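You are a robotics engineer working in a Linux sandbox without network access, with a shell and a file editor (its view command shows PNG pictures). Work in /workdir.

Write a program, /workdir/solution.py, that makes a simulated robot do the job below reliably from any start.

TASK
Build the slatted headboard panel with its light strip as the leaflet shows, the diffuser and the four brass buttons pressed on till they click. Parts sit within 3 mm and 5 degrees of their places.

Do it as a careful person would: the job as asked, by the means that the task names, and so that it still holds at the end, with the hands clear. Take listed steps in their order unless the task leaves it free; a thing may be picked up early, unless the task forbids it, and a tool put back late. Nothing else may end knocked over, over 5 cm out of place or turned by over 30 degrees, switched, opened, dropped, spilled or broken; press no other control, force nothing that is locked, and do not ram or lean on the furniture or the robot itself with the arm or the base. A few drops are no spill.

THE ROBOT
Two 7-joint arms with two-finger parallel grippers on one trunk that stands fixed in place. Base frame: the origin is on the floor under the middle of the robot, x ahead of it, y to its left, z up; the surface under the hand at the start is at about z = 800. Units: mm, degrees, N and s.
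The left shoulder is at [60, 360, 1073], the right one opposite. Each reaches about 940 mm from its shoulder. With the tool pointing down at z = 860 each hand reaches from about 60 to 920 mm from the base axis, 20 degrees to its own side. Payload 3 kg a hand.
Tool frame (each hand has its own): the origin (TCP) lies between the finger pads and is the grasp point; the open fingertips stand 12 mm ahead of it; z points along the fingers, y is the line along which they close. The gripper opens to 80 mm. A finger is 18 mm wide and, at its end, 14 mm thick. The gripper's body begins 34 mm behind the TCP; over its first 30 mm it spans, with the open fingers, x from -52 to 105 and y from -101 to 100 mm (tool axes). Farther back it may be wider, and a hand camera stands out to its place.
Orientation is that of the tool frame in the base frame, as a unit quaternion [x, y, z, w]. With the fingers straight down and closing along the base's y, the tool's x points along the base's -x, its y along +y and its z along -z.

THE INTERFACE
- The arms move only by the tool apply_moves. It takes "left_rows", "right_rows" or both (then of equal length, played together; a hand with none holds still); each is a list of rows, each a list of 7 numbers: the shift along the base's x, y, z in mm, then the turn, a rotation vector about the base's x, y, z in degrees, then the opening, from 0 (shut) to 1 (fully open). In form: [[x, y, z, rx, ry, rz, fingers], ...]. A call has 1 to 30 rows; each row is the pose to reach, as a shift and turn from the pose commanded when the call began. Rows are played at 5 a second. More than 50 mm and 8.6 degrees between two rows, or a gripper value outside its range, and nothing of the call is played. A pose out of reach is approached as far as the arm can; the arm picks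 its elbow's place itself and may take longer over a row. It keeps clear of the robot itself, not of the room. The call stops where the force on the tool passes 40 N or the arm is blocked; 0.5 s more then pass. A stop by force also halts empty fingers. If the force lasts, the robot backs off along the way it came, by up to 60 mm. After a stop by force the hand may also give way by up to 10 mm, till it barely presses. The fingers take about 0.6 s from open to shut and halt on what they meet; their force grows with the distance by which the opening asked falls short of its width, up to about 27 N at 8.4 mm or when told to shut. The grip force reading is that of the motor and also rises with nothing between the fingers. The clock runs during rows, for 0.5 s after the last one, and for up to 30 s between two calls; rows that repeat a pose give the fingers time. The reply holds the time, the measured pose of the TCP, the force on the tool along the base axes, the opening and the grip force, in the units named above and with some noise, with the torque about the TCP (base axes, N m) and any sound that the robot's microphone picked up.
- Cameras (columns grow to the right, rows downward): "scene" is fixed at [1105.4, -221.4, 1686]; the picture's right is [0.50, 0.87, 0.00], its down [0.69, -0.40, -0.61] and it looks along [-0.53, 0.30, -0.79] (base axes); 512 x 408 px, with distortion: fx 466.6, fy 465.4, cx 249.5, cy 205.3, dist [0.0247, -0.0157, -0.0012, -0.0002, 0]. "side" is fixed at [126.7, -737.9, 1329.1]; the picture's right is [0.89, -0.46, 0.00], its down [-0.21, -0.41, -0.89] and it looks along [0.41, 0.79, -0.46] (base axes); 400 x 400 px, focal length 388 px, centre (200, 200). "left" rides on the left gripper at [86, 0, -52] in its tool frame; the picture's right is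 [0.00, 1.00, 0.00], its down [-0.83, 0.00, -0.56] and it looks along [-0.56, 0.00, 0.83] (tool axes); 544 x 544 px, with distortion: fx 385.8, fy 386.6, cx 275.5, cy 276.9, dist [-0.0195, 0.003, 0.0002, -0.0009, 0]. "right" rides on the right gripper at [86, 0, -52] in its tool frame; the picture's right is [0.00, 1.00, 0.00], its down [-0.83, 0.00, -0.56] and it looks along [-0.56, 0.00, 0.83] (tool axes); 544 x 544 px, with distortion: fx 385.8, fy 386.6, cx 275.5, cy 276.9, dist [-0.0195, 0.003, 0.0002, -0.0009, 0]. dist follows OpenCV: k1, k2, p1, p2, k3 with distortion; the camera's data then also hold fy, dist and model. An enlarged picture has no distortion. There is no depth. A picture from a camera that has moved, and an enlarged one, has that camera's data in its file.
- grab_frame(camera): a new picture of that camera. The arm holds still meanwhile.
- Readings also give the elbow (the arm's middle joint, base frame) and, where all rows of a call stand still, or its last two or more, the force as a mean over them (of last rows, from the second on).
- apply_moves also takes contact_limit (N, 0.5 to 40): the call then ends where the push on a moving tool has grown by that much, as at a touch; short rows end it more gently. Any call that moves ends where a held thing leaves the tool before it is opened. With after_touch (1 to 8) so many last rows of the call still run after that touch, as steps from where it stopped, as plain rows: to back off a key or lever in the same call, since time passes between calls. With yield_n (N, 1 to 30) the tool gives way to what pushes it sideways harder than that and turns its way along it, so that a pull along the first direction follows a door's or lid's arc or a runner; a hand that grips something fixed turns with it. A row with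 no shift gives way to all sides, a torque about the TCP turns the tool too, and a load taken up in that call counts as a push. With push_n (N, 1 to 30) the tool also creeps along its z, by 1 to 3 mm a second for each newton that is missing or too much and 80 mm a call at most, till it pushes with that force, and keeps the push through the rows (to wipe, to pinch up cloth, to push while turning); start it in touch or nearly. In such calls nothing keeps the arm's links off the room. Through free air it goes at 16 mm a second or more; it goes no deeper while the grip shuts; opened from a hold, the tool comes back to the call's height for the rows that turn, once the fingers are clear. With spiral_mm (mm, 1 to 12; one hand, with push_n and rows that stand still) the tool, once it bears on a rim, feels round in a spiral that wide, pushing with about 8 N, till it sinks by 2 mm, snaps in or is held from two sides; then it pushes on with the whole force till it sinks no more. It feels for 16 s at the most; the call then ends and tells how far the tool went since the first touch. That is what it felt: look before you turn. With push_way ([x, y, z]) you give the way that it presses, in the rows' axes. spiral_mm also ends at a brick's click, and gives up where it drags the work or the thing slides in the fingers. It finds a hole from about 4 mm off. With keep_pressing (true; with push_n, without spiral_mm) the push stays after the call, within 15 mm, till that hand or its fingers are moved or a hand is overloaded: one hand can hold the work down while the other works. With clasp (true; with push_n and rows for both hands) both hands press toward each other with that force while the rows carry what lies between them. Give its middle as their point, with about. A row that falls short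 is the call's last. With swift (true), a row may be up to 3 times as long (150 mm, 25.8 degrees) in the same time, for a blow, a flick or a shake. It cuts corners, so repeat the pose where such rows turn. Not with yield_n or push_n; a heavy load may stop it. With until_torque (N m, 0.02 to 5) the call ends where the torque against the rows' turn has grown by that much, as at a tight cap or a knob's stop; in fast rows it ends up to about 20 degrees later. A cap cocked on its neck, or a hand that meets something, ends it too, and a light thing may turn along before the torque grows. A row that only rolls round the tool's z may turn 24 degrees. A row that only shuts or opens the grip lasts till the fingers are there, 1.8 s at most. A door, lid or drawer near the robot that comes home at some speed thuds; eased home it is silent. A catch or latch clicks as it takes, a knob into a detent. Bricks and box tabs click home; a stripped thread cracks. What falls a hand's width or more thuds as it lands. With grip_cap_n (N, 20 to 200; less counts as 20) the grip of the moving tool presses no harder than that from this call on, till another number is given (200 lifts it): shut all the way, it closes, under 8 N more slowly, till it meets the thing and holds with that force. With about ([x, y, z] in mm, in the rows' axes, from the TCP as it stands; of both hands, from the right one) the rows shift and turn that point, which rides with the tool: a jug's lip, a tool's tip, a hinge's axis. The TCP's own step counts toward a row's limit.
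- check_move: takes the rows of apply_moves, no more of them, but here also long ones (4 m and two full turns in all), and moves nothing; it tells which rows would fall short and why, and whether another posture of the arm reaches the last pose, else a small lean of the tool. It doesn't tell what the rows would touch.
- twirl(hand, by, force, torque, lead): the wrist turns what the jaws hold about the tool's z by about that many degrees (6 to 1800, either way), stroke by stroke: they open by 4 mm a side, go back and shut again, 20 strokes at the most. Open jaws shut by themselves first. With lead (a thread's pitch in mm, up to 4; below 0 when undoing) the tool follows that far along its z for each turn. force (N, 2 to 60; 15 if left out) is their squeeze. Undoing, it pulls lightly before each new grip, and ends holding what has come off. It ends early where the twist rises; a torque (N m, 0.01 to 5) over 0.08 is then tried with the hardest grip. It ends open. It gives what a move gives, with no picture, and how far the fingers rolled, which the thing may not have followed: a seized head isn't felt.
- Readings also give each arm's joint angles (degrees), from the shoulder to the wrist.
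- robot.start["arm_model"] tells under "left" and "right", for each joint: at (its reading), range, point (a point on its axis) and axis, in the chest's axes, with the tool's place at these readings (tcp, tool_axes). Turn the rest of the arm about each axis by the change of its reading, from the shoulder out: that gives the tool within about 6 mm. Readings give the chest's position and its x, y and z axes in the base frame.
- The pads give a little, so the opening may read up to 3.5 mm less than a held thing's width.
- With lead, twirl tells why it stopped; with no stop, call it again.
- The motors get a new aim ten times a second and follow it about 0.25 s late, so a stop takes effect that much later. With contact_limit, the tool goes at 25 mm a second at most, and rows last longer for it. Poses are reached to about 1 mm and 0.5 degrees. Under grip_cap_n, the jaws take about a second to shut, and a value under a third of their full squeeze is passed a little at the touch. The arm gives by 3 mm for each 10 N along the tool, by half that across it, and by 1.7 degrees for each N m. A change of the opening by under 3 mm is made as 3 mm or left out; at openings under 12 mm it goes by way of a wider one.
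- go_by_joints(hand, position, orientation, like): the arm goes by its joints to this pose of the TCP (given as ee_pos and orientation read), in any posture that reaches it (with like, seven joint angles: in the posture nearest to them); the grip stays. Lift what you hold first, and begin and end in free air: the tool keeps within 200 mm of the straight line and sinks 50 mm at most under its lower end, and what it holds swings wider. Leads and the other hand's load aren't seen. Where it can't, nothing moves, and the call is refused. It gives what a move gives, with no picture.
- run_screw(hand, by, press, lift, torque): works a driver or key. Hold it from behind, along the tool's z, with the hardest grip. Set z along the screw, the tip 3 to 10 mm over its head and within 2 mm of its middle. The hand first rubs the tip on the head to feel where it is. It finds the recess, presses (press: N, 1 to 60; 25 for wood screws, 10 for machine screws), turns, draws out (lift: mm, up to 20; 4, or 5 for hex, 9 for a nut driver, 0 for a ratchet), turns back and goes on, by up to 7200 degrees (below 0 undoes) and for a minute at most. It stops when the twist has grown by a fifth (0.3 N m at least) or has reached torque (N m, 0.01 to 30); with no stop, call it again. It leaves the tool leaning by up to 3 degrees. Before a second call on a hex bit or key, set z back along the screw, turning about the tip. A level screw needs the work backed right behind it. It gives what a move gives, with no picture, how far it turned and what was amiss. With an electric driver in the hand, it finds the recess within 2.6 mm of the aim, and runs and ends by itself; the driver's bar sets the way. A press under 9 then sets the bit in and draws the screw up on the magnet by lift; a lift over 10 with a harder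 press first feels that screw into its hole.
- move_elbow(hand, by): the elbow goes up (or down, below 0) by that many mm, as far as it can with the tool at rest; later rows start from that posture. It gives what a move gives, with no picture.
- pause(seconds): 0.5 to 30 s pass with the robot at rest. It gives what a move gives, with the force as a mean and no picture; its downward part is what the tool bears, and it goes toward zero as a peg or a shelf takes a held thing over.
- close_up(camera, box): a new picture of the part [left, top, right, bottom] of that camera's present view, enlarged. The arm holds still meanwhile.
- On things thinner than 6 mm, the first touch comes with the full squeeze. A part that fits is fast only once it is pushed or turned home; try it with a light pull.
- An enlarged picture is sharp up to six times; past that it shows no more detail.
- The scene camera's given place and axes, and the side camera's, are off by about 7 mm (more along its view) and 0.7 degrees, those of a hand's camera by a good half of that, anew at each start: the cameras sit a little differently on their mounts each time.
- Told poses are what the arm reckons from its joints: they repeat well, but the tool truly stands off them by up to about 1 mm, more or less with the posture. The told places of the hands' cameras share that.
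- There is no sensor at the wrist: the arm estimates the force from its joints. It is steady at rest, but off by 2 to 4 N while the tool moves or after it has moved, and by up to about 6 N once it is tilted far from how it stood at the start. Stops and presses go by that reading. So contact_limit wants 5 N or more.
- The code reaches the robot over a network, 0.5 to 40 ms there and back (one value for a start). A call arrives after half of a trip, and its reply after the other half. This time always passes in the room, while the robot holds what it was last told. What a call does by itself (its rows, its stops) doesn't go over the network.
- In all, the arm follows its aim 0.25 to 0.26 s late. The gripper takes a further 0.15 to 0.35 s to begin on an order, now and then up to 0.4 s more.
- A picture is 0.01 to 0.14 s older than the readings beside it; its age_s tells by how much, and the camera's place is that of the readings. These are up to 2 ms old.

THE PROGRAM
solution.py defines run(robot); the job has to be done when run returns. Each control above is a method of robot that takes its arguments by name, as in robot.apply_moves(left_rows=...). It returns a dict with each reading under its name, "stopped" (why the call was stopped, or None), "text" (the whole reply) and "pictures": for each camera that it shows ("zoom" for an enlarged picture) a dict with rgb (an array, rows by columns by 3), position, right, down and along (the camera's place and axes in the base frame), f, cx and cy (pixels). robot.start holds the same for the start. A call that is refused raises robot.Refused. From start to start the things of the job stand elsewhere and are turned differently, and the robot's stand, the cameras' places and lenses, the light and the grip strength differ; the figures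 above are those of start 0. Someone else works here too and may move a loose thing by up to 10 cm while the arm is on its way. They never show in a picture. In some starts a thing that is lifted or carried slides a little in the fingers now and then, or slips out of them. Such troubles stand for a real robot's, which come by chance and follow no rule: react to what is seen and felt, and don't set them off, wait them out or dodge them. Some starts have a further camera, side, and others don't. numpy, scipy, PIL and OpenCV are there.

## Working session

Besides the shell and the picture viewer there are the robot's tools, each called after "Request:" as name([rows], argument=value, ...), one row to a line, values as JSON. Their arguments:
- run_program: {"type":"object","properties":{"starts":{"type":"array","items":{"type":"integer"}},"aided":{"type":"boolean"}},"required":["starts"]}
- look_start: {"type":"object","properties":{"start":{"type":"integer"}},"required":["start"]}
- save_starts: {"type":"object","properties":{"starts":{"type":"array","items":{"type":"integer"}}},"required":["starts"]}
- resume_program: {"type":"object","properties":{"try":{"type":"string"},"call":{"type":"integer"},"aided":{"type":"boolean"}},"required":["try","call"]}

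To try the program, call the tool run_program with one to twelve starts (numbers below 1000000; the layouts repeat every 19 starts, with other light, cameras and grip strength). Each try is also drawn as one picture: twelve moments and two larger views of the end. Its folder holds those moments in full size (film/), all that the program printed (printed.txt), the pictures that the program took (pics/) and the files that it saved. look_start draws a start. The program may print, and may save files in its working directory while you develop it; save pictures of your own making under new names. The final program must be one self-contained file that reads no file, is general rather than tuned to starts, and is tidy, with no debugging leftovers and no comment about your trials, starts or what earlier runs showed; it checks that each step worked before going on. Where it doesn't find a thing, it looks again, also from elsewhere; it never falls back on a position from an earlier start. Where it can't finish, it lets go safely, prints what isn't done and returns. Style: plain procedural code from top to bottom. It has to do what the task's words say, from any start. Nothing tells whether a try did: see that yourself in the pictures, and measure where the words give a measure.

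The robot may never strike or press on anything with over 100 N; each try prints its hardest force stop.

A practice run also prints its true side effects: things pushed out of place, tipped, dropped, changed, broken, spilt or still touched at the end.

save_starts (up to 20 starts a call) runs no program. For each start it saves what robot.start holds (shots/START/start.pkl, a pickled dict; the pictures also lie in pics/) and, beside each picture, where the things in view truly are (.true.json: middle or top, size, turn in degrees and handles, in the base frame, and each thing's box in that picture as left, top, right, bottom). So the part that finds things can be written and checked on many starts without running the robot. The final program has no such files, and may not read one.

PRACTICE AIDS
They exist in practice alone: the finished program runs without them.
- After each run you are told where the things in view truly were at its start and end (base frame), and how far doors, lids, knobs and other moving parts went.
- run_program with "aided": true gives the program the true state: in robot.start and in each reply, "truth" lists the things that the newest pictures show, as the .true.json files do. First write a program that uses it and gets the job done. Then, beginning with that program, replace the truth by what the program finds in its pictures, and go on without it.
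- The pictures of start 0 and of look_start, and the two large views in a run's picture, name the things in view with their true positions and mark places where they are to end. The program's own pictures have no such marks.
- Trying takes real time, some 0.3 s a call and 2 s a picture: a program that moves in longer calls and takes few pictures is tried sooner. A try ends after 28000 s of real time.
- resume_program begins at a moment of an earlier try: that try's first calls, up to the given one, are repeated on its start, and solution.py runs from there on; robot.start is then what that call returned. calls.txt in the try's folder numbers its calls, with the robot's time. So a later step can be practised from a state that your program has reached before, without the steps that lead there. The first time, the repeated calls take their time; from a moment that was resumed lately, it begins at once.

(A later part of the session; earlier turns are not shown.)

```bash
cd /workdir; cat src/j_handle.py src/k_seat.py src/z_run.py
```

```text
# ---------------------------------------------------------------- picking and setting down

def hold_spread(part, hold, creep, nod, slack):
    """A spread for a part in the jaws, in its own axes: it can slide and nod between the pads, and little else."""
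    across = abs(hold[1, :3])
    spread = np.r_[creep * (1 - across) + slack * across, nod * across + slack * (1 - across)]
    return spread * (1, 1, 1, 1, 1, part['kind'] != 'button')


def is_held(hand, part):
    return 'width' in part and 2.5 < reading(hand, 'finger_gap') < part['width'] + 2.5


def squared(kind, hold, gap):
    """The hold of a bar once the pads have rolled it flat: onto its nearer side, unless the gap tells otherwise."""
    roll, size = heading(hold[1, 1:3]), SHAPES[kind]['size']
    quarter = min(range(-2, 3), key=lambda quarter: abs(roll - 90 * quarter) / 10 + abs(size[1 + quarter % 2] - gap))
    return hold @ turn(x=roll - 90 * quarter)


def back_off(hand, distance=40, way=(0, 0, 1)):
    move(hand, [shift(*np.multiply(way, distance)) @ STATE['aim'][hand]])


def let_go(hand, part, leeway, way=(0, 0, 1)):
    set_fingers(hand, part.pop('width') + leeway)
    back_off(hand, 40, way)


def take(part, grasp):
    """Checks from close by that the part is still where it was, and grips it. Returns whether that worked."""
    kind, hand, up, width = part['kind'], grasp['hand'], grasp['up'], grasp['width']
    pose, values = refit([snap(hand)], part, up)
    dbg('pick', kind, hand, 'cost', grasp['cost'], 'leeway', grasp['leeway'], 'hold', grasp['hold'][:3, 3], 'pitch', tilt_of(DOWN @ grasp['hold']), 'fix', (inverse(part['pose']) @ pose)[:3, 3], apart(pose, part['pose'])[1], 'support', values.mean(), len(values))  #DBG
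    if share(values) < 0.5:
        return False
    part['pose'], tool = pose, pose @ inverse(grasp['hold'])
    set_fingers(hand, width + grasp['leeway'])
    move(hand, [shift(*HOVER * up) @ tool])
    if move(hand, [tool], 5, contact_limit=10) or apart(tool_pose(hand), tool)[0] < 2:
        hold = inverse(tool_pose(hand)) @ pose
        hold[1, 3] = grasp['hold'][1, 3]
        dbg('  miss', (inverse(tool) @ tool_pose(hand))[:3, 3])  #DBG
        set_fingers(hand, 0)
        gap, leant = reading(hand, 'finger_gap'), kind != 'button' and abs(hold[1, :3]).max() < 0.96
        dbg('  gap', gap, leant)  #DBG
        if (3 if leant else width - 4) < gap < width + 2.5:
            part.update(hold=squared(kind, hold, gap) if leant else hold, width=min(width, gap + 2))
            return True
        set_fingers(hand, width + grasp['leeway'])
    dbg('  TAKE FAILED', (inverse(tool) @ tool_pose(hand))[:3, 3])  #DBG
    back_off(hand, HOVER, up)
    return False


def lift(hand, part, height):
    """Raises the held part, at first with care. One that sticks is let go. Returns whether it is up and in the hand."""
    start = STATE['aim'][hand]
    if move(hand, [shift(z=14) @ start], 5, contact_limit=25) and is_held(hand, part):
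        move(hand, [shift(z=max(height, 14)) @ start], 12)
    elif is_held(hand, part):
        dbg('  STUCK', (tool_pose(hand) - start)[:3, 3], reading(hand, 'force'))  #DBG
        move(hand, [start], 5, contact_limit=10)
        let_go(hand, part, 3.5)
        part['misses'].append(start)
        return False
    return still_held(hand, part)


def pick(part, grasp):
    """Lifts a part off the bench. Returns whether it is in the hand."""
    hand = grasp['hand']
    take_turn(hand)
    STATE['opening'][hand] = 60
    if not (travel(hand, shift(z=HOVER) @ grasp['tool']) and take(part, grasp)):
        part['misses'].append(grasp['tool'])
        return False
    return lift(hand, part, HOVER)


def still_held(hand, part):
    """Keeps track of a carried part. One that has slipped out is looked for under the hand."""
    part['pose'] = tool_pose(hand) @ part['hold']
    if is_held(hand, part):
        return True
    dbg('LOST', part['kind'], part['pose'][:3, 3], reading(hand, 'finger_gap'))  #DBG
    let_go(hand, part, 20)
    forget(part)
    look_for(part['kind'], part['pose'][:3, 3])
    return False


def measure_hold(hand, part):
    """Looks how the part sits in the fingers. Returns the view, or None where it can't be made out."""
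    kind, view = part['kind'], snap(hand)
    views, part['pose'] = edge_views(kind, [view]), view['tool'] @ part['hold']
    ends_seen = (~support(views, kind, part['pose'])[1]).sum() > 5
    pose, best = None, 0.5
    for creep, nod in ((1.2, 1), (3, 2)) if kind == 'button' else ((1.2, 1), (5, 5), (9, 10), (20, 2)):
        trial = search_pose(views, kind, part['pose'], hold_spread(part, part['hold'], creep, nod, 0.3))
        trial = fit_pose(views, kind, trial, hold_spread(part, part['hold'], 1.2, 1, 0.4))
        merit = clarity(views, kind, trial) if ends_seen else share(support(views, kind, trial)[0])
        if merit > best:
            pose, best = trial, merit + (0.1 if kind == 'button' else 0.05)
        if best > 0.8:
            break
    dbg_hover(view, part, pose)  #DBG
    if pose is None:
        dbg('  HOLD NOT SEEN', merit)  #DBG
        return None
    if kind == 'button':  # one view tells little about the distance of so small a thing
        sight = (pose - view['eye'])[:3, 3]
        pose = shift(*0.85 * sight * (sight @ (part['pose'] - pose)[:3, 3]) / (sight @ sight)) @ pose
    dbg('  hold change', (inverse(part['pose']) @ pose)[:3, 3], turn_vector(inverse(part['pose']) @ pose), 'merit', best - 0.05, creep)  #DBG
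    part['pose'], part['hold'] = pose, inverse(view['tool']) @ pose
    return view


def carry(hand, part, goal):
    """Brings the held part to this pose in free air. Returns whether it is there."""
    arrived = travel(hand, goal @ inverse(part['hold']), part)
    return still_held(hand, part) and arrived


def height_over(hand, part, goal):
    part['pose'] = tool_pose(hand) @ part['hold']
    return part['pose'][2, 3] - goal[2, 3]


def lower(hand, part, goal, force):
    """Lowers the held part till it bears. Returns how high above the goal it stays."""
    move(hand, [shift(z=-1.5) @ goal @ inverse(part['hold'])], 2.5, contact_limit=force)
    dbg('  lowered', (tool_pose(hand) @ part['hold'] - goal)[:3, 3], reading(hand, 'force'), bool(STATE['reply']['stopped']))  #DBG
    return height_over(hand, part, goal)


def set_down(hand, part, goal):
    """Sets the held part down on the board. Returns whether it got there."""
    if not carry(hand, part, shift(z=35) @ goal):
        return False
    if part['kind'] != 'button':
        measure_hold(hand, part)
    lower(hand, part, goal, 8)
    if not still_held(hand, part):
        return False
    let_go(hand, part, 12)
    return True


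def put_aside(hand, part, seat):
    """Sets the held part down on a free patch of the board, or else right under the hand."""
    maps, width = obstacles([part]), part['width'] + 8
    for place in islice(spare_places(part, seat), 12):
        goals = (best_goal(hand, part['hold'], group, width, maps)[0] for group in resting_goals(part, place))
        goal = next((goal for goal in goals if goal is not None), None)
        if goal is not None: dbg('aside', part['kind'], goal[:3, 3], tilt_of(goal))  #DBG
        if goal is not None and (set_down(hand, part, goal) or not is_held(hand, part)):
            return
    dbg('NO SPARE PLACE')  #DBG
    move(hand, [shift(z=TABLE_LEVEL - part['pose'][2, 3]) @ STATE['aim'][hand]], 4, contact_limit=7)
    part['pose'] = tool_pose(hand) @ part['hold']
    let_go(hand, part, 12)


def touch_down(hand, tool, gap=0):
    """Brings the fingertips down to just over this pose. Returns whether they got near it."""
    take_turn(hand)
    STATE['opening'][hand] = gap
    if not travel(hand, shift(z=30) @ tool):
        return False
    set_fingers(hand, gap)
    move(hand, [shift(z=8) @ tool], 5, contact_limit=9)
    return True


def slide(hand, tool, gap, way, drawn):
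    """Shifts a part along the bench, drawn with a push on its top or pushed from behind. Returns the fingers' way."""
    travelled = np.zeros(2)
    if touch_down(hand, tool, gap):
        if move(hand, [shift(z=-4 * drawn) @ tool], 1.5, contact_limit=6) or drawn:
            start = shift(z=-drawn * (1.5 if gap else 3.5)) @ STATE['aim'][hand]
            dbg('SLIDE', way, drawn, 'touch', tool_pose(hand)[2, 3] - tool[2, 3], reading(hand, 'force'))  #DBG
            move(hand, [start, shift(*1.15 * way) @ start], 3, contact_limit=22 if drawn else 10)
            dbg('  slid', (tool_pose(hand) - tool)[:3, 3], reading(hand, 'force'))  #DBG
            travelled = (tool_pose(hand) - tool)[:2, 3]
        back_off(hand, 30)
    return travelled


def move_aside(part, seat):
    """Takes a part that is in the way to a free patch of the board."""
    grasp = plan_pick(part, seat)
    if grasp and pick(part, grasp):
        put_aside(grasp['hand'], part, seat)


def make_room(part, seat):
    """For a part that the fingers can't get round: takes a neighbour away, slides it into the open, or nudges it."""
    blocker = find_blocker(part, seat)
    plan = not blocker and plan_slide(part, seat)
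    nudge = not blocker and not plan and plan_nudge(part, seat)
    dbg('MAKE ROOM', part['kind'], blocker and blocker['kind'], plan and plan[3], nudge and nudge[3])  #DBG
    part['misses'].append(part['pose'])
    if plan:
        part.update(pose=shift(*slide(*plan)) @ part['pose'], misses=[])
    elif nudge:
        slide(*nudge)
    elif blocker:
        blocker['misses'].append(blocker['pose'])
        blocker = inspect(blocker)
        if blocker:
            move_aside(blocker, seat)


def hand_over(giver, part):
    """Passes a bar to the other hand, which takes it a quarter turn further round. Returns whether that worked."""
    taker, kind, in_hand = other_hand(giver), part['kind'], DOWN @ part['hold']
    meeting = shift(*apply(STATE['frame'][giver], [440, 0, 0])[:2], 140)
    sides = {hand: meeting @ turn(x=-45 * SIDE[hand]) for hand in HANDS}
    roll, size = inverse(stance(kind, in_hand)[0]) @ in_hand, stance(kind, in_hand)[1][[0, 2, 1]]
    up = sides[taker][:3, 2]
    goals = [sides[giver] @ turn(z=yaw) @ roll for yaw in (0, 180)]
    goal = max(goals, key=lambda pose: (pose[:3, 2] - 0.1 * pose[:3, 1]) @ up)
    if not carry(giver, part, goal) or measure_hold(giver, part) is None:
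        return False
    given = apply(inverse(meeting), STATE['aim'][giver][:3, 3])[0]
    tool = grasp_pose(sides[taker], size, 180 * (given < 0), 108 - abs(given), min(10.5, 0.45 * size[2]), 0)
    tool = part['pose'] @ inverse(goal) @ tool
    grasp = {'hand': taker, 'up': up, 'width': size[1], 'leeway': 18, 'hold': inverse(tool) @ part['pose'], 'cost': 0}
    STATE['opening'][taker], given_part = 60, dict(part)
    near = travel(taker, shift(*200 * up) @ tool) and move(taker, [shift(*HOVER * up) @ tool], 25)
    passed = near and take(part, grasp)
    if passed:
        let_go(giver, given_part, 18, sides[giver][:3, 2])
    keeper, idle = (taker, giver) if passed else (giver, taker)
    back_off(idle, 160, sides[idle][:3, 2])
    take_turn(keeper)
    return still_held(keeper, part) and passed


# ---------------------------------------------------------------- seating the parts
# For each kind: how far above its seat it first meets what takes it, and how far above its seat it may be let go.

ENTRY = {'batten': 14, 'channel': 15, 'strip': 5.5, 'diffuser': 6,
         'oak slat': 15, 'walnut slat': 15, 'rail': 48, 'button': 10}
RELEASE = {**{kind: 2.6 for kind in ENTRY}, 'button': 4.75}
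CLICKING = ('diffuser', 'button')


def find_assembly(views, part):
    """Where the panel, with all that is seated on it, lies in these views."""
    SHAPES['assembly'] = assembly_shape([other for other in STATE['parts'] if other['placed'] and other is not part])
    pose = fit_pose(views, 'assembly', np.eye(4), (2, 2, 0.5, 0.1, 0.1, 0.2), [part])
    dbg('  assembly', (pose @ part['pose'] - part['pose'])[:3, 3], heading(pose[:, 0]), share(support(views, 'assembly', pose, [part])[0]))  #DBG
    return pose if share(support(views, 'assembly', pose, [part])[0]) > 0.4 else np.eye(4)


def hover(hand, part, pose):
    """Brings the held part down to this pose as exactly as the arm can. Returns whether the way was free."""
    tool = pose @ inverse(part['hold'])
    move(hand, [shift(z=height_over(hand, part, pose)) @ tool])
    if not move(hand, [shift(z=1.5) @ tool], 5, contact_limit=9):
        return False
    for rise in (0, 1.5, 0):
        move(hand, [shift(z=rise) @ tool], 15)
        miss = (tool_pose(hand) @ part['hold'] - pose)[:2, 3]
        if length(miss) < 0.4:
            break
    dbg('  hover miss', miss)  #DBG
    return True


def feel_in(hand, part, goal, radius):
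    """Feels round for the seat with a light push, then eases back to its middle."""
    play(hand, [STATE['aim'][hand]] * 2, push_n=8, spiral_mm=radius, push_way=[0, 0, -1])
    STATE['aim'][hand] = tool_pose(hand)
    dbg('  FELT', (tool_pose(hand) @ part['hold'] - goal)[:3, 3], reading(hand, 'force'), [l[-30:] for l in dbg_text() if 'since' in l])  #DBG
    miss = goal - STATE['aim'][hand] @ part['hold']
    move(hand, [shift(*miss[:2, 3]) @ STATE['aim'][hand]], 1, contact_limit=15)


def suits_seat(hand, part):
    """Whether the part is held by its sides from above, near its middle, and not too deep for its seat."""
    kind, tool, size = part['kind'], inverse(part['hold']), SHAPES[part['kind']]['size']
    depth = size[2] / 2 - apply(tool, [(-9, 0, 12), (9, 0, 12)])[:, 2].min()
    return (-4 < reading(hand, 'finger_gap') - size[1] < 2 and tilt_of(DOWN @ part['hold']) < 42
            and abs(tool[2, 1]) < 0.12 and abs(tool[0, 3]) < 62 and depth < GRASPS[kind][0][0] + 3)


def seat_part(hand, part, seat):
    """Puts the held part into its seat and lets go. Returns whether it was let go there."""
    kind = part['kind']
    for radius in (2, 3, 4):
        view = carry(hand, part, shift(z=ENTRY[kind] + 22) @ seat) and measure_hold(hand, part)
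        if view and kind in ('channel', 'oak slat', 'walnut slat'):
            part['hold'] = inverse(view['tool']) @ likelier_way_up([view], kind, part['pose'])
        if view and not suits_seat(hand, part): dbg('  UNSUITED', tilt_of(DOWN @ part['hold']), part['hold'][:3, 3], reading(hand, 'finger_gap'))  #DBG
        if not view or not suits_seat(hand, part):
            return False
        found = np.eye(4) if kind == 'button' else find_assembly([view], part)
        aim = shift(*(found @ seat - seat)[:2, 3]) @ seat @ turn(z=heading(found[:, 0]))
        aim = dbg_offset(aim, kind, radius - 2)  #DBG
        goal = shift(z=RAIL_STOP * (kind == 'rail')) @ aim
        if hover(hand, part, shift(z=ENTRY[kind] + 2.5) @ aim) and lower(hand, part, goal, 12) > RELEASE[kind]:
            if is_held(hand, part) and height_over(hand, part, aim) < ENTRY[kind] + 3:
                feel_in(hand, part, goal, radius)
        if not still_held(hand, part):
            return False
        if height_over(hand, part, goal) < RELEASE[kind]:
            let_go(hand, part, 3.5)
            part['pose'] = seat
            return True
        dbg('  NOT IN', height_over(hand, part, goal))  #DBG
        if not lift(hand, part, ENTRY[kind] + 22 - height_over(hand, part, aim)):
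            break
    return False


def press(point, limits):
    """Presses on the point with shut fingers, harder each time, till a click is heard."""
    clicks, options = STATE['clicks'], fingertip_poses([point + [0, 0, 15]], obstacles())
    if not options:
        return
    costs = [200 * (hand != STATE['hand']) + apart(tool, STATE['aim'][hand])[1] for hand, tool in options]
    hand, tool = options[np.argmin(costs)]
    tool = shift(z=-15) @ tool
    if touch_down(hand, tool):
        for limit in limits:
            if STATE['clicks'] == clicks:
                move(hand, [shift(z=-14) @ tool], 2, contact_limit=limit)
                dbg('  press', limit, tool_pose(hand)[2, 3] - 12 - point[2], reading(hand, 'force'))  #DBG
        back_off(hand)


def off_seat(kind, pose, seat):
    """How far the corners of a part lie from where they belong: sideways, and in all. Nothing sinks into its seat."""
    if kind == 'button':
        corners, seats = np.array([(0, 0, -7.5), (0, 0, 7.5)]), [seat]
    else:
        corners, seats = lattice(*[(-0.5, 0.5)] * 3) * SHAPES[kind]['size'], equal_poses(kind, seat)
    misses = [np.maximum(apply(pose, corners) - apply(each, corners), (-np.inf, -np.inf, 0)) for each in seats]
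    return min((length(miss[:, :2]).max(), length(miss).max()) for miss in misses)


def check_seated(part, seat):
    """Looks at a part that is about in its seat. Returns whether it sits there."""
    kind = part['kind']
    distance = max(0.9 * SHAPES[kind]['size'][0] + 60, 150)
    views = look(looking_hand(seat[:3, 3]), seat[:3, 3], [(distance, -40, 28), (distance, 40, 28)])
    assembly, others = find_assembly(views, part), neighbours(part)
    dbg_check(views, part, seat)  #DBG
    views, part['clarity'] = edge_views(kind, views), 0.0
    for start, nod in ((seat, 0.6), (shift(z=4) @ seat, 3)):
        pose = fit_pose(views, kind, assembly @ start, (1.5, 1, 1.5 + nod, 1, nod, 0.5 * (kind != 'button')), others)
        merit = share(support(views, kind, pose, others)[0])
        if merit > part['clarity'] + 0.05:
            part['pose'], part['clarity'] = inverse(assembly) @ pose, merit
    dbg('  seated', kind, (part['pose'] - seat)[:3, 3], turn_vector(part['pose'] @ inverse(seat)), part['clarity'], off_seat(kind, part['pose'], seat)[1])  #DBG
    return part['clarity'] > 0.55 and off_seat(kind, part['pose'], seat)[1] < 2.5 + SHAPES[kind]['size'][0] / 200


def press_home(part, seat, clicks):
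    """Presses on a part that has yet to click, or doesn't sit right. Returns whether it is home."""
    kind = part['kind']
    top = apply(seat, [0, -5 * (kind == 'rail'), SHAPES[kind]['size'][2] / 2])
    for limits in ((16, 26), (26, 34)) if kind in CLICKING else ((), (12,)):
        if limits and STATE['clicks'] == clicks:
            press(top, limits)
        if kind in CLICKING and STATE['clicks'] > clicks:
            return True
        if check_seated(part, seat) and kind not in CLICKING:
            return True
        if part['clarity'] < 0.55 or off_seat(kind, part['pose'], seat)[0] > 3.5:
            break
    return False


def bring(part, seat):
    """Takes a part to its seat, or else nearer to being seated. Returns whether it was let go in the seat."""
    kind, grasp = part['kind'], plan_pick(part, seat)
    if grasp is None or len(part['misses']) % 4 == 3:
        make_room(part, seat)
        return False
    if not pick(part, grasp):
        return False
    for _ in range(2 * (kind != 'button' and length(part['hold'][:2, 3]) > 40)):
        if is_upright(kind, DOWN @ part['hold']) or not hand_over(STATE['hand'], part):
            break
    hand = STATE['hand']
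    if is_held(hand, part) and suits_seat(hand, part):
        goal = best_goal(hand, part['hold'], equal_poses(kind, seat), part['width'], seat_maps(part))[0]
        if goal is not None and seat_part(hand, part, goal):
            return True
        if goal is not None and is_held(hand, part):
            put_aside(hand, part, seat)
            scan((0, 0), 360)
    if 'width' in part and still_held(hand, part):
        put_aside(hand, part, seat)
    return False


def clear_panel(kind, seat):
    """Takes stray parts of other kinds off the panel."""
    for stray in loose_parts():
        if stray['kind'] != kind and over_panel(stray['pose'][:3, 3]):
            part = inspect(stray)
            if part and over_panel(part['pose'][:3, 3]):
                move_aside(part, seat)


def install(kind, seat):
    """Finds a part of this kind and puts it into the seat. Returns whether it sits there."""
    clicks, pressed = STATE['clicks'], False
    for _ in range(16):
        clear_panel(kind, seat)
        part = locate(kind, seat)
        if part is None:
            return False
        fell_in = not pressed and is_upright(kind, part['pose']) and off_seat(kind, part['pose'], seat)[0] < 5
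        pressed = fell_in or bring(part, seat)
        if pressed and press_home(part, seat, clicks):
            part.update(pose=seat, placed=True)
            return True
    return False


# ---------------------------------------------------------------- the job, in the leaflet's order

STEPS = ([('batten', shift(x, 0, 10) @ turn(z=90)) for x in (45, -45)]
         + [('channel', shift(z=14.2)), ('strip', shift(z=23.8)), ('diffuser', shift(z=28.3))]
         + [('oak slat', shift(0, notch * NOTCH_PITCH, 18.7)) for notch in (-3, -1, 1, 3)]
         + [('walnut slat', shift(0, notch * NOTCH_PITCH, 18.7)) for notch in (-2, 2)]
         + [('rail', shift(88 * way, 0, 19) @ turn(z=90 * way)) for way in (1, -1)]
         + [('button', shift(x, y, 45.5)) for x, y in TALL_DOWELS])
COVERED = ('channel', 'strip')


def begin(robot):
    STATE.update({'robot': robot, 'reply': robot.start, 'hand': 'left', 'clicks': 0, 'tint': {},
                  'fixed': [], 'screens': [], 'parts': [], 'clutter': np.full(MAP_CELLS, TABLE_LEVEL, np.float32),
                  'frame': {hand: np.eye(4) for hand in HANDS}, 'mount': {hand: np.eye(4) for hand in HANDS},
                  'opening': {hand: 80 for hand in HANDS}})
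    STATE['aim'] = {hand: tool_pose(hand) for hand in HANDS}


def unseen_parts():
    """A last look over the work. Returns the kinds of the seated parts that it doesn't show in their seats."""
    views = look(STATE['hand'], (0, 0, 30), [(330, -40, 22), (330, 40, 22)])
    unseen = []
    for part in STATE['parts']:
        values = refit(views, part)[1] if part['placed'] and part['kind'] not in COVERED else ()
        dbg('  last look', part['kind'], len(values), share(np.array(values)))  #DBG
        if len(values) > 25 and values.mean() < 0.3:
            unseen.append(part['kind'])
    return unseen


def clear_hands():
    """Sets down what a hand still holds, and takes both hands out of the way."""
    for hand in (STATE['hand'], other_hand(STATE['hand'])):
        with suppress(STATE['robot'].Refused):
            STATE['aim'][hand] = tool_pose(hand)
            for part in loose_parts():
                if hand == STATE['hand'] and is_held(hand, part):
                    put_aside(hand, part, np.eye(4))
            park(hand)


def run(robot):
    begin(robot)
    left_to_do, unseen = list(STEPS), []
    first = dbg_resume(); del left_to_do[:first or 0]  #DBG
    try:
        if survey():
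            while left_to_do:
                if dbg_checkpoint(len(STEPS) - len(left_to_do)): return  #DBG
                if not install(*left_to_do[0]):
                    break
                del left_to_do[0]
            unseen = unseen_parts()
    except robot.Refused as refusal:
        print('The robot refused a move:', refusal)
    clear_hands()
    dbg_checkpoint(len(STEPS) - len(left_to_do), True)  #DBG
    if left_to_do or unseen:
        print('Not done:', ', '.join(unseen + [kind for kind, _ in left_to_do]))
```

```bash
cd /workdir; cat src/e_find.py src/f_buttons.py; cat off.py
```

```text
# ---------------------------------------------------------------- the bench as a relief map

CELL = 2.0
MAP_CORNER = np.array([-500.0, -900.0])
MAP_CELLS = (550, 900)
TALL_THINGS = 330.0  # the far side of the bench, from this x on
KEEP_OUT = (((TALL_THINGS, -900), (600, 900)), ((40, -900), (600, -630)))  # where the workshop's tools stand


def make_thing(kind, pose):
    """The misses of a part are the poses at which taking it has failed."""
    return {'kind': kind, 'pose': pose, 'placed': False, 'misses': []}


def skin(boxes, step):
    """Points all over the faces of these boxes."""
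    points = []
    for low, high in boxes:
        axes = [np.linspace(a, b, int(np.ceil((b - a) / step)) + 1) for a, b in zip(low, high)]
        points += [lattice(*[axis[[0, -1]] if i == flat else axis for i, axis in enumerate(axes)]) for flat in range(3)]
    return np.vstack(points)


def cells(points):
    index = np.rint((points[..., :2] - MAP_CORNER) / CELL).astype(int)
    return tuple(np.clip(index[..., axis], 0, MAP_CELLS[axis] - 1) for axis in (0, 1))


def relief(things):
    """The height of the highest surface in each cell."""
    heights = np.full(MAP_CELLS, TABLE_LEVEL, np.float32)
    for thing in things:
        for low, high in SHAPES[thing['kind']]['boxes']:
            corners = apply(thing['pose'], lattice(*zip(low, high)))
            for face in ((0, 1, 3, 2), (4, 5, 7, 6), (0, 1, 5, 4), (2, 3, 7, 6), (0, 2, 6, 4), (1, 3, 7, 5)):
                raise_face(heights, corners[list(face)])
    return heights


def raise_face(heights, corners):
    normal = np.cross(corners[1] - corners[0], corners[3] - corners[0])
    if abs(normal[2]) < 0.2 * length(normal):
        return
    rows, columns = cells(corners)
    window = heights[rows.min():rows.max() + 1, columns.min():columns.max() + 1]
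    inside = np.zeros(window.shape, np.uint8)
    cv2.fillConvexPoly(inside, np.stack([columns - columns.min(), rows - rows.min()], 1).astype(np.int32), 1)
    x, y = ((np.indices(window.shape).T + [rows.min(), columns.min()]) * CELL + MAP_CORNER - corners[0, :2]).T
    level = np.minimum(corners[0, 2] - (normal[0] * x + normal[1] * y) / normal[2], corners[:, 2].max())
    np.maximum(window, np.where(inside, level, TABLE_LEVEL), out=window)


def stance(kind, pose):
    """The part's frame rolled in quarter turns till z points up, and the part's size along those axes."""
    quarter = int(np.argmax([(pose @ turn(x=90 * count))[2, 2] for count in range(4)]))
    size = SHAPES[kind]['size']
    return pose @ turn(x=90 * quarter), size[[0, 2, 1]] if quarter % 2 else size


LEANS = lattice(range(-30, 31, 3), range(-24, 25))
LEAN_TURNS = Rotation.from_euler('xy', LEANS, degrees=True).as_matrix()


def resting_pose(heights, frame, size):
    """How a bar of this size would come to lie, with the place and heading of the frame."""
    flat = shift(*frame[:2, 3]) @ turn(z=heading(frame[:, 0]))
    sole = lattice(np.linspace(-0.49, 0.49, 41), [-0.42, 0, 0.42], [-0.5]) * size
    floor = heights[cells(apply(flat, sole))]
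    if np.ptp(floor) < 0.5:
        return shift(z=floor.max() + size[2] / 2) @ flat
    soles = apply(flat, sole @ LEAN_TURNS.transpose(0, 2, 1))
    levels = (heights[cells(soles)] - soles[..., 2]).max(1)
    best = np.argmin(levels + 0.02 * abs(LEANS).sum(1))
    return shift(z=levels[best]) @ flat @ turn(y=LEANS[best, 1]) @ turn(x=LEANS[best, 0])


# ---------------------------------------------------------------- finding the parts
# A shade is (brightness, redness, yellowness) in logarithms, relative to the work board.

SHADES = {
    'table': ((-0.1, 0.20, 0.15), (0.55, 0.04, 0.04)),
    'board': ((-0.2, 0.0, 0.0), (0.70, 0.04, 0.04)),
    'panel': ((-0.95, 0.11, 0.05), (0.20, 0.06, 0.06)),
    'batten': ((-0.68, 0.12, 0.06), (0.30, 0.05, 0.05)),
    'channel': ((-0.1, 0.12, 0.05), (0.45, 0.055, 0.055)),
    'strip': ((0.42, 0.10, 0.12), (0.34, 0.12, 0.30)),
    'diffuser': ((0.53, 0.07, 0.04), (0.32, 0.07, 0.07)),
    'oak slat': ((-0.1, 0.34, 0.46), (0.45, 0.08, 0.10)),
    'walnut slat': ((-0.70, 0.32, 0.17), (0.40, 0.085, 0.085)),
    'rail': ((-0.1, 0.34, 0.46), (0.45, 0.08, 0.10)),
}
BAR_FAMILIES = (('rail', 'batten'), ('oak slat', 'walnut slat', 'channel', 'diffuser'), ('strip',))
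WIDE_WINDOW = np.kron(np.ones((9, 9)), np.diag([1, 0, 0, 0]))[:-3, :-3]
DOUBTFUL, SURE = 0.45, 0.7  # grades of clarity


def colours_at(views, points, others=()):
    """The colours of the points, once for each view that shows them."""
    return [sample(view['image'], project(view, points)[None])[0][in_sight(view, points, others)] for view in views]


def board_colour(views):
    return np.median(np.vstack(colours_at(views, lattice([-122, -128, -134], range(-100, 101, 10), [BOARD_LEVEL]))), 0)


def shade_of(view, colours):
    red, green, blue = np.moveaxis(np.log((np.maximum(colours, 0) + 3) / (STATE['tint'][view['hand']] + 3)), -1, 0)
    return np.stack([(red + green + blue) / 3, red - green, green - blue], -1)


def shades_at(views, points, others):
    return np.vstack([shade_of(view, colours) for view, colours in zip(views, colours_at(views, points, others))])


def likeness(shades, name):
    """From 0 to 1. A wood looks richer in the shade and paler under a glare."""
    mean, spread = np.array(SHADES[name])
    expected = mean * (1 - (shades[..., :1] - mean[0]) * [0, 0.4, 0.4] * name.endswith(('slat', 'rail')))
    return (1 / (1 + (((shades - expected) / spread) ** 2).sum(-1) ** 2 / 16)).astype(np.float32)


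def off_board(points):
    return (abs(points[..., :2] - [-40, 0]) - [170, 450]).max(-1)


def on_bench(points, margin=0):
    return (points[..., 0] > -208) & (points[..., 0] < TALL_THINGS - margin) & (abs(points[..., 1]) < 620)


def over_panel(point):
    return (abs(point[:2]) < [125, 170]).all()


def foreground(view, middle, half, others):
    """How unlike the bare floor each point around the middle looks, the points, and which are in sight.

    Known things are left out. In a look at the panel, the bars seated on it count as floor.
    The channel can have the colour of the table in shadow, but it has sharp lines.
    """
    is_floor = [over_panel(middle) and other['placed'] and other['kind'] in SHADES for other in others]
    masks = [other for other, floor in zip(others, is_floor) if not floor]
    image, points, seen = top_view(view, (*middle[:2], 0), half, CELL, masks)
    shades = shade_of(view, cv2.blur(image, (2, 2)))
    on_board = off_board(ground_point(view, points, BOARD_LEVEL))
    on_panel = (abs(points[..., :2]) - [105, 150]).max(-1)
    sheen = np.clip(percentile_filter(shades[..., 0], 30, footprint=WIDE_WINDOW) - SHADES['panel'][0][0], -0.4, 0.5)
    lines = cv2.morphologyEx(shade_of(view, image)[..., 0], cv2.MORPH_GRADIENT, np.ones((3, 3)))
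    metal = likeness(shades, 'channel') * np.clip((lines - 0.06) / 0.1, 0, 1)
    bare = [likeness(shades, 'table') * (on_board > -5) * (1 - metal),
            likeness(shades, 'board') * (on_board < 5) * (on_panel > -5),
            likeness(shades - sheen[..., None] * [1, 0, 0], 'panel') * (on_panel < 5)]
    for bar in compress(others, is_floor):
        bounds = np.array([[-0.5], [0.5]]) * SHAPES[bar['kind']]['size']
        covered = behind(points.reshape(-1, 3), view['eye'][:3, 3], bar['pose'], bounds[None], 2)
        bare.append(likeness(shades, bar['kind']) * covered.reshape(seen.shape))
    return ((1 - np.max(bare, 0)) * seen * on_bench(points)).astype(np.float32), points, seen


def spot_bars(view, odd, points, size, heights):
    """Rough poses of the patches of this size in a foreground map."""
    centre, long, wide = (len(odd) - 1) / 2, int(size[0] / CELL), int(size[1] / CELL)
    best, best_yaw = np.zeros(odd.shape), np.zeros(odd.shape)
    for yaw in np.arange(0, 180, 480 / size[0]):
        spin = cv2.getRotationMatrix2D((centre, centre), -yaw, 1)
        turned = cv2.warpAffine(odd, spin, odd.shape)
        inner, flank, cap = (cv2.blur(turned, kernel) for kernel in ((wide, long), (3, long), (wide, 6)))
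        flanks = np.roll(flank, wide // 2 + 7, 1) + np.roll(flank, -wide // 2 - 7, 1)
        caps = np.roll(cap, long // 2 + 7, 0) + np.roll(cap, -long // 2 - 7, 0)
        score = cv2.warpAffine(inner - 0.3 * flanks - 0.2 * caps, spin, odd.shape, flags=cv2.WARP_INVERSE_MAP | 1)
        best_yaw[score > best] = yaw
        best = np.maximum(best, score)
    poses, tips = [], [(-size[0] / 2, 0, 0), (size[0] / 2, 0, 0)]
    while best.max() > 0.35 and len(poses) < 12:
        peak = np.unravel_index(best.argmax(), best.shape)
        flat = shift(*points[peak]) @ turn(z=best_yaw[peak])
        local = abs(apply(inverse(flat), points))
        best[(local[..., 0] < 0.6 * size[0]) & (local[..., 1] < 0.5 * size[1] + 8)] = 0
        ends = apply(flat, tips)
        for _ in range(3):
            pose = resting_pose(heights, shift(*ends.mean(0)) @ turn(z=heading(ends[1] - ends[0])), size)
            ends = ground_point(view, ends, apply(pose, tips)[:, 2:])
        poses.append(pose)
    return poses


def colour_match(views, kind, pose, others=()):
    """How well (0 to 1) the upper face has this kind's colour."""
    frame, size = stance(kind, pose)
    across = 0.36 if kind == 'strip' else 0.15
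    points = apply(frame, lattice(np.linspace(-0.46, 0.46, 25), [-across, across], [0.5]) * size)
    match = likeness(shades_at(views, points, others), kind)
    return match.mean() if len(match) > 5 else 0.0


def fit_resting(views, kind, pose, heights, others=()):
    """Fits a bar that lies on the side that it lies on in this pose: across, lengthwise, then all over."""
    for give in ((0, 3.5, 0, 0, 0, 2), (12, 0, 0, 0, 0, 0), (1, 1.2, 0.5, 0.5, 0.2, 0.6)):
        frame, size = stance(kind, pose)
        pose = resting_pose(heights, frame, size) @ inverse(frame) @ pose
        if kind == 'rail' and pose[2, 1] < -0.7:  # on its lip, a rail leans
            pose = shift(z=-4.9) @ pose @ turn(x=16.4)
        frame = stance(kind, pose)[0]
        if tilt_of(frame) > 0.5 and give[1]:
            give = np.add(give, (0, 0, 1, 3, 0.7, 0))
        spread = abs(np.kron(np.eye(2), (inverse(pose) @ frame)[:3, :3])) @ give
        pose = search_pose(views, kind, pose, spread, others)
    return polish_pose(views, kind, pose, spread, others)


def fit_leaning(views, kind, pose, others):
    """Fits a bar free of the floor, rolled about its upper face. The new pose has to be much the clearer."""
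    best, best_merit = pose, clarity(views, kind, pose, others) + 0.13
    pivot = shift(*0.4 * stance(kind, pose)[1][2] * pose[2, :3])
    for roll, side in product((0, -28, 28), (0, 90, 180, 270)) if 0.43 < best_merit < 0.83 else ():
        start = pose @ pivot @ turn(x=roll) @ inverse(pivot) @ turn(x=side)
        trial = fit_pose(views, kind, start, (4, 3.5, 3.5, 8, 2, 1.5), others)
        merit = clarity(views, kind, trial, others)
        if merit > best_merit:
            best, best_merit = trial, merit
    return best


def fit_bar(views, kind, rough, heights, others=()):
    """Tries the bar on each of its sides, and free of the floor where that fits poorly."""
    frame = stance(kind, rough)[0]
    best, best_merit = rough, 0.0
    for roll in (0, 90, -90, 180, 0):
        for yaw in (0, 180) if kind == 'rail' else (0,):
            pose = fit_resting(views, kind, frame @ turn(z=yaw) @ turn(x=roll), heights, others)
            merit = clarity(views, kind, pose, others) - 0.03 * (roll != 0) - 0.03 * (roll == 180)
            if merit > best_merit:
                best, best_merit = pose, merit
        if not 0.25 < best_merit < 0.82:
            return best
        frame = stance(kind, best)[0]
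    return fit_leaning(views, kind, best, others)


def overlap(a, b):
    """The share of a's axis that runs through b."""
    axis = lattice(np.linspace(-0.45, 0.45, 15), [0], [0]) * SHAPES[a['kind']]['size']
    axis = apply(inverse(b['pose']) @ a['pose'], axis)
    return (abs(axis) < SHAPES[b['kind']]['size'] / 2 + [0, 4, 2]).all(1).mean()


def rated_bar(views, kind, pose, heights, others):
    """A bar counts for less where its colour is off, or where nothing known bears it."""
    pose = likelier_way_up(views, kind, pose, others)
    colour, surface = colour_match(views, kind, pose, others), apply(pose, skin(SHAPES[kind]['boxes'], 4))
    afloat = (surface[:, 2] - heights[cells(surface)]).min() > 5
    merit = clarity(views, kind, pose, others) * min(colour + 0.3, 1) * (0.8 if afloat else 1)
    return {**make_thing(kind, pose), 'colour': colour, 'clarity': merit}


def rough_bars(view, kinds, middle, half, heights, others):
    """The patches that have the size and the colour of bars of these kinds."""
    (odd, points, _), roughs = foreground(view, middle, half, others), []
    for family in BAR_FAMILIES:
        wanted = [kind for kind in family if kind in kinds]
        for pose in spot_bars(view, odd, points, SHAPES[wanted[-1]]['size'], heights) if wanted else ():
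            roughs += [make_thing(kind, pose) for kind in wanted if colour_match([view], kind, pose) > 0.4]
    return roughs


def find_bars(views, kinds, middle, half, known, hints):
    """The bars that the views show around the middle or near the hints, apart from the known things."""
    heights, others, guesses, found = relief([*STATE['fixed'], *known]), [*STATE['screens'], *known], [], []
    for hint in hints:
        if over_panel(hint['pose'][:3, 3]):
            pose = fit_pose(views, hint['kind'], hint['pose'], (5, 2, 2, 2, 1, 1), others)
            pose = fit_leaning(views, hint['kind'], pose, others)
            guesses.append(rated_bar(views, hint['kind'], pose, heights, others))
    for rough in [rough for view in views for rough in rough_bars(view, kinds, middle, half, heights, others)] + hints:
        if not any(guess['clarity'] > 0.8 and overlap(rough, guess) > 0.6 for guess in guesses):
            pose = fit_bar(views, rough['kind'], rough['pose'], heights, others)
            guesses.append(rated_bar(views, rough['kind'], pose, heights, others))
    STATE['dbg'] = guesses  #DBG
    for guess in sorted(guesses, key=lambda guess: -guess['clarity'] - 0.2 * guess['colour']):
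        is_new = all(overlap(guess, other) <= 0.3 for other in [*found, *known])
        if is_new and on_bench(guess['pose'][:3, 3]) and guess['clarity'] > DOUBTFUL and guess['colour'] > 0.5:
            found.append(guess)
    return found


def brass(shades):
    """From 0 to 1. Oak in the shade is as yellow as brass, but much redder."""
    _, red, yellow = np.moveaxis(shades, -1, 0)
    match = np.clip((yellow - 0.45) / 0.2, 0, 1) * np.clip((yellow - 2 * red + 0.08) / 0.12, 0, 1) * (red > 0.1)
    return match.astype(np.float32)


def brass_view(view):
    """The view with its colours weighed so that brass stands out and its glints don't."""
    image = (shade_of(view, view['image']) * [20, 30, 100]).astype(np.float32)
    return {**view, 'image': image, 'faint': 3 + 2 * np.median(length(np.diff(image, axis=1)))}


def spot_buttons(view, middle, half, others):
    """Points on the lines of sight to round, brass-coloured patches."""
    image, points, seen = top_view(view, (*middle[:2], BOARD_LEVEL), half, 1.0, others)
    match = brass(shade_of(view, image)) * seen * on_bench(points, 60)
    radius = length(lattice(*[range(-18, 19)] * 2)).reshape(37, 37)
    disc, ring = radius < 8.5, (radius > 14) & (radius < 18)
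    score = cv2.filter2D(match, -1, (disc / disc.sum() - ring / ring.sum()).astype(np.float32))
    spots = []
    while score.max() > 0.4 and len(spots) < 8:
        spots.append(points[np.unravel_index(score.argmax(), score.shape)])
        score[length(points - spots[-1]) < 15] = 0
    return spots


def fit_button(views, place, others=()):
    """Tries the button standing, lying, leaning and upside down. Returns the best pose."""
    leans = [(0, 0), (180, 0)] + [(lean, yaw) for lean in (45, 90, 135) for yaw in range(0, 360, 45)]
    best, best_merit = shift(*place), -np.inf
    for lean, yaw in leans:
        pose = shift(*place) @ turn(z=yaw) @ turn(y=lean)
        pose = search_pose(views, 'button', pose, (2, 2, 2, 0, 0, 0), others)
        give = 1 if lean % 180 == 0 else 15
        pose = polish_pose(views, 'button', pose, (2, 2, 2, give, give, 0), others, (3, 2, 1.2, 0.8))
        merit = evidence(views, 'button', pose, others) + 2 * (lean == 0)
        if merit > best_merit:
            best, best_merit = pose, merit
    return best


def find_buttons(views, middle, half, known):
    """The buttons that the views show around the middle, apart from the known things."""
    heights, others = relief([*STATE['fixed'], *known]), [*STATE['screens'], *known]
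    heights = np.maximum(heights, cv2.morphologyEx(heights, cv2.MORPH_CLOSE, np.ones((9, 9))) - 4)  # it wedges in a gap
    masks = [other for other in others if other['kind'] != 'button' and not (other['placed'] and over_panel(middle))]
    tinted, found = [brass_view(view) for view in views], []

    def is_new(points, distance):
        buttons = [other for other in [*found, *known] if other['kind'] == 'button']
        return all(length(points - other['pose'][:3, 3]).min() > distance for other in buttons)

    for view in views:
        for spot in spot_buttons(view, middle, half, masks):
            sight = ground_point(view, spot, np.arange(70.0, TABLE_LEVEL, -1)[:, None])
            if not is_new(sight, 9):
                continue
            rests = abs(sight[:, 2] - 8 - heights[cells(sight)]) < 0.6
            place = sight[np.argmax(rests if rests.any() else sight[:, 2] - 8 < heights[cells(sight)])]
            button = make_thing('button', fit_button(tinted, place, others))
            button['clarity'] = clarity(tinted, 'button', button['pose'], others)
            shades = shades_at(views, button['pose'][:3, 3] + lattice(*[(-4, 0, 4)] * 3), others)
            if button['clarity'] > 0.5 and share(brass(shades)) > 0.6 and is_new(button['pose'][:3, 3], 11):
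                found.append(button)
    return found


def edge_views(kind, views):
    return [brass_view(view) for view in views] if kind == 'button' else views


import glob,time
import tools
from tools import *
for f in sorted(glob.glob('/workdir/src/[a-z]_*.py')): exec(compile(open(f).read(),f,'exec'))
np.set_printoptions(precision=2,suppress=True,linewidth=200)
CAMT=shift(86,0,-52); CAMT[:3,:3]=np.array([[0,1,0],[-0.8268,0,-0.5625],[-0.5625,0,0.8268]]).T
def mk(h,p,g):
    v=make_view(h,p,None,g); v['tool']=v['told']@inverse(CAMT); v['rgb']=p['rgb']; return v
def draw(v,things,scale=1.0,others=()):
    im=cv2.resize(v['rgb'],None,fx=scale,fy=scale,interpolation=cv2.INTER_CUBIC)
    for t in things:
        E=visible_edges(v,t['kind'],t['pose'],others)
        for a in project(v,apply(t['pose'],E[:,:3])): cv2.circle(im,(int((a[0]+.5)*scale),int((a[1]+.5)*scale)),0 if scale<1.4 else 1,(0,255,0),-1)
    return im
KIND={'notched batten':'batten','oak capping rail':'rail','walnut slat':'walnut slat','oak slat':'oak slat','aluminium light channel':'channel','light strip':'strip','opal diffuser':'diffuser','brass cover button':'button'}
import os
CAL=pickle.load(open('/workdir/v/cal.pkl','rb')) if os.path.exists('/workdir/v/cal.pkl') else None
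def setup(l):
    S=tools.survey(l); STATE['mount'],P=CAL[l]; STATE['frame']={h:inverse(P[h]) for h in HANDS}
    STATE['tint']={h:board_colour(views(S,'cal',h)) for h in HANDS}; STATE['parts']=[]; STATE['fixed']=[make_thing(k,np.eye(4)) for k in('panel','jig')]
    return S
def views(S,tag,h=None): return [mk(hh,p,g) for t,hh,p,g in S['log'] if t==tag and h in(None,hh)]
def compare(S,th):
    c=[(length(np.array(t['centre'])-S['C']-th['pose'][:3,3]),i) for i,t in enumerate(S['T']) if KIND[t['name']]==th['kind']]
    d,i=min(c); t=S['T'][i]
    return i,d,th['pose'][:3,3]-(np.array(t['centre'])-S['C']),tilt_of(th['pose']),t['tilt']
import zlib
def dbg(*a): print(*a)
def dbg_part(*a): pass
def dbg_parts(*a): pass
def dbg_save(*a,**k): pass
def dbg_check(*a): pass
def dbg_hover(*a): pass
def restore(run,step):
    f=glob.glob(f'/workdir/runs/{run}*/state_{int(step):02d}.z')[0]
    c,i,d=pickle.loads(zlib.decompress(open(f,'rb').read())); STATE.clear(); STATE.update(d); return c
def rview(run,n,gap=80):
    f=glob.glob(f'/workdir/runs/{run}*/pics/{n:03d}_*.png')[0]
    return mk(f[:-4].split('_')[-1],pic(f),gap)
def rnums(run): return [int(f.split('/')[-1].split('_')[0]) for f in pics(run)]
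def callpics(run):
    d=glob.glob(f'/workdir/runs/{run}*')[0]
    calls=[l.split() for l in open(d+'/calls.txt') if 'grab_frame' in l]
    return {int(c[0]):f for c,f in zip(calls,pics(run))}
def cview(run,call,gap=80):
    f=callpics(run)[call]; v=mk(f[:-4].split('_')[-1],pic(f),gap); v['call']=call; return v
def ray(v,px):
    d=np.array([*((np.array(px)-v['centre'])/v['focal']),1]); return v['eye'][:3,3],v['eye'][:3,:3]@d
_SUMS={}
def sview(run,c):
    d=glob.glob(f'/workdir/runs/{run}*')[0]
    if run not in _SUMS:
        f=d+'/sums.pkl'
        if not os.path.exists(f): pickle.dump({int(rd(p)[::7,::7].sum()):p for p in pics(run) if p.endswith(('left.png','right.png'))},open(f,'wb'))
        _SUMS[run]=pickle.load(open(f,'rb'))
    v=pickle.load(open(d+'/view_%04d.pkl'%c,'rb')); v['rgb']=rd(_SUMS[run][v['sum']]); v['image']=cv2.GaussianBlur(v['rgb'].astype(np.float32),(0,0),0.7); return v
def vnums(run): return sorted(int(f[-8:-4]) for f in glob.glob(f'/workdir/runs/{run}*/view_*.pkl'))
```

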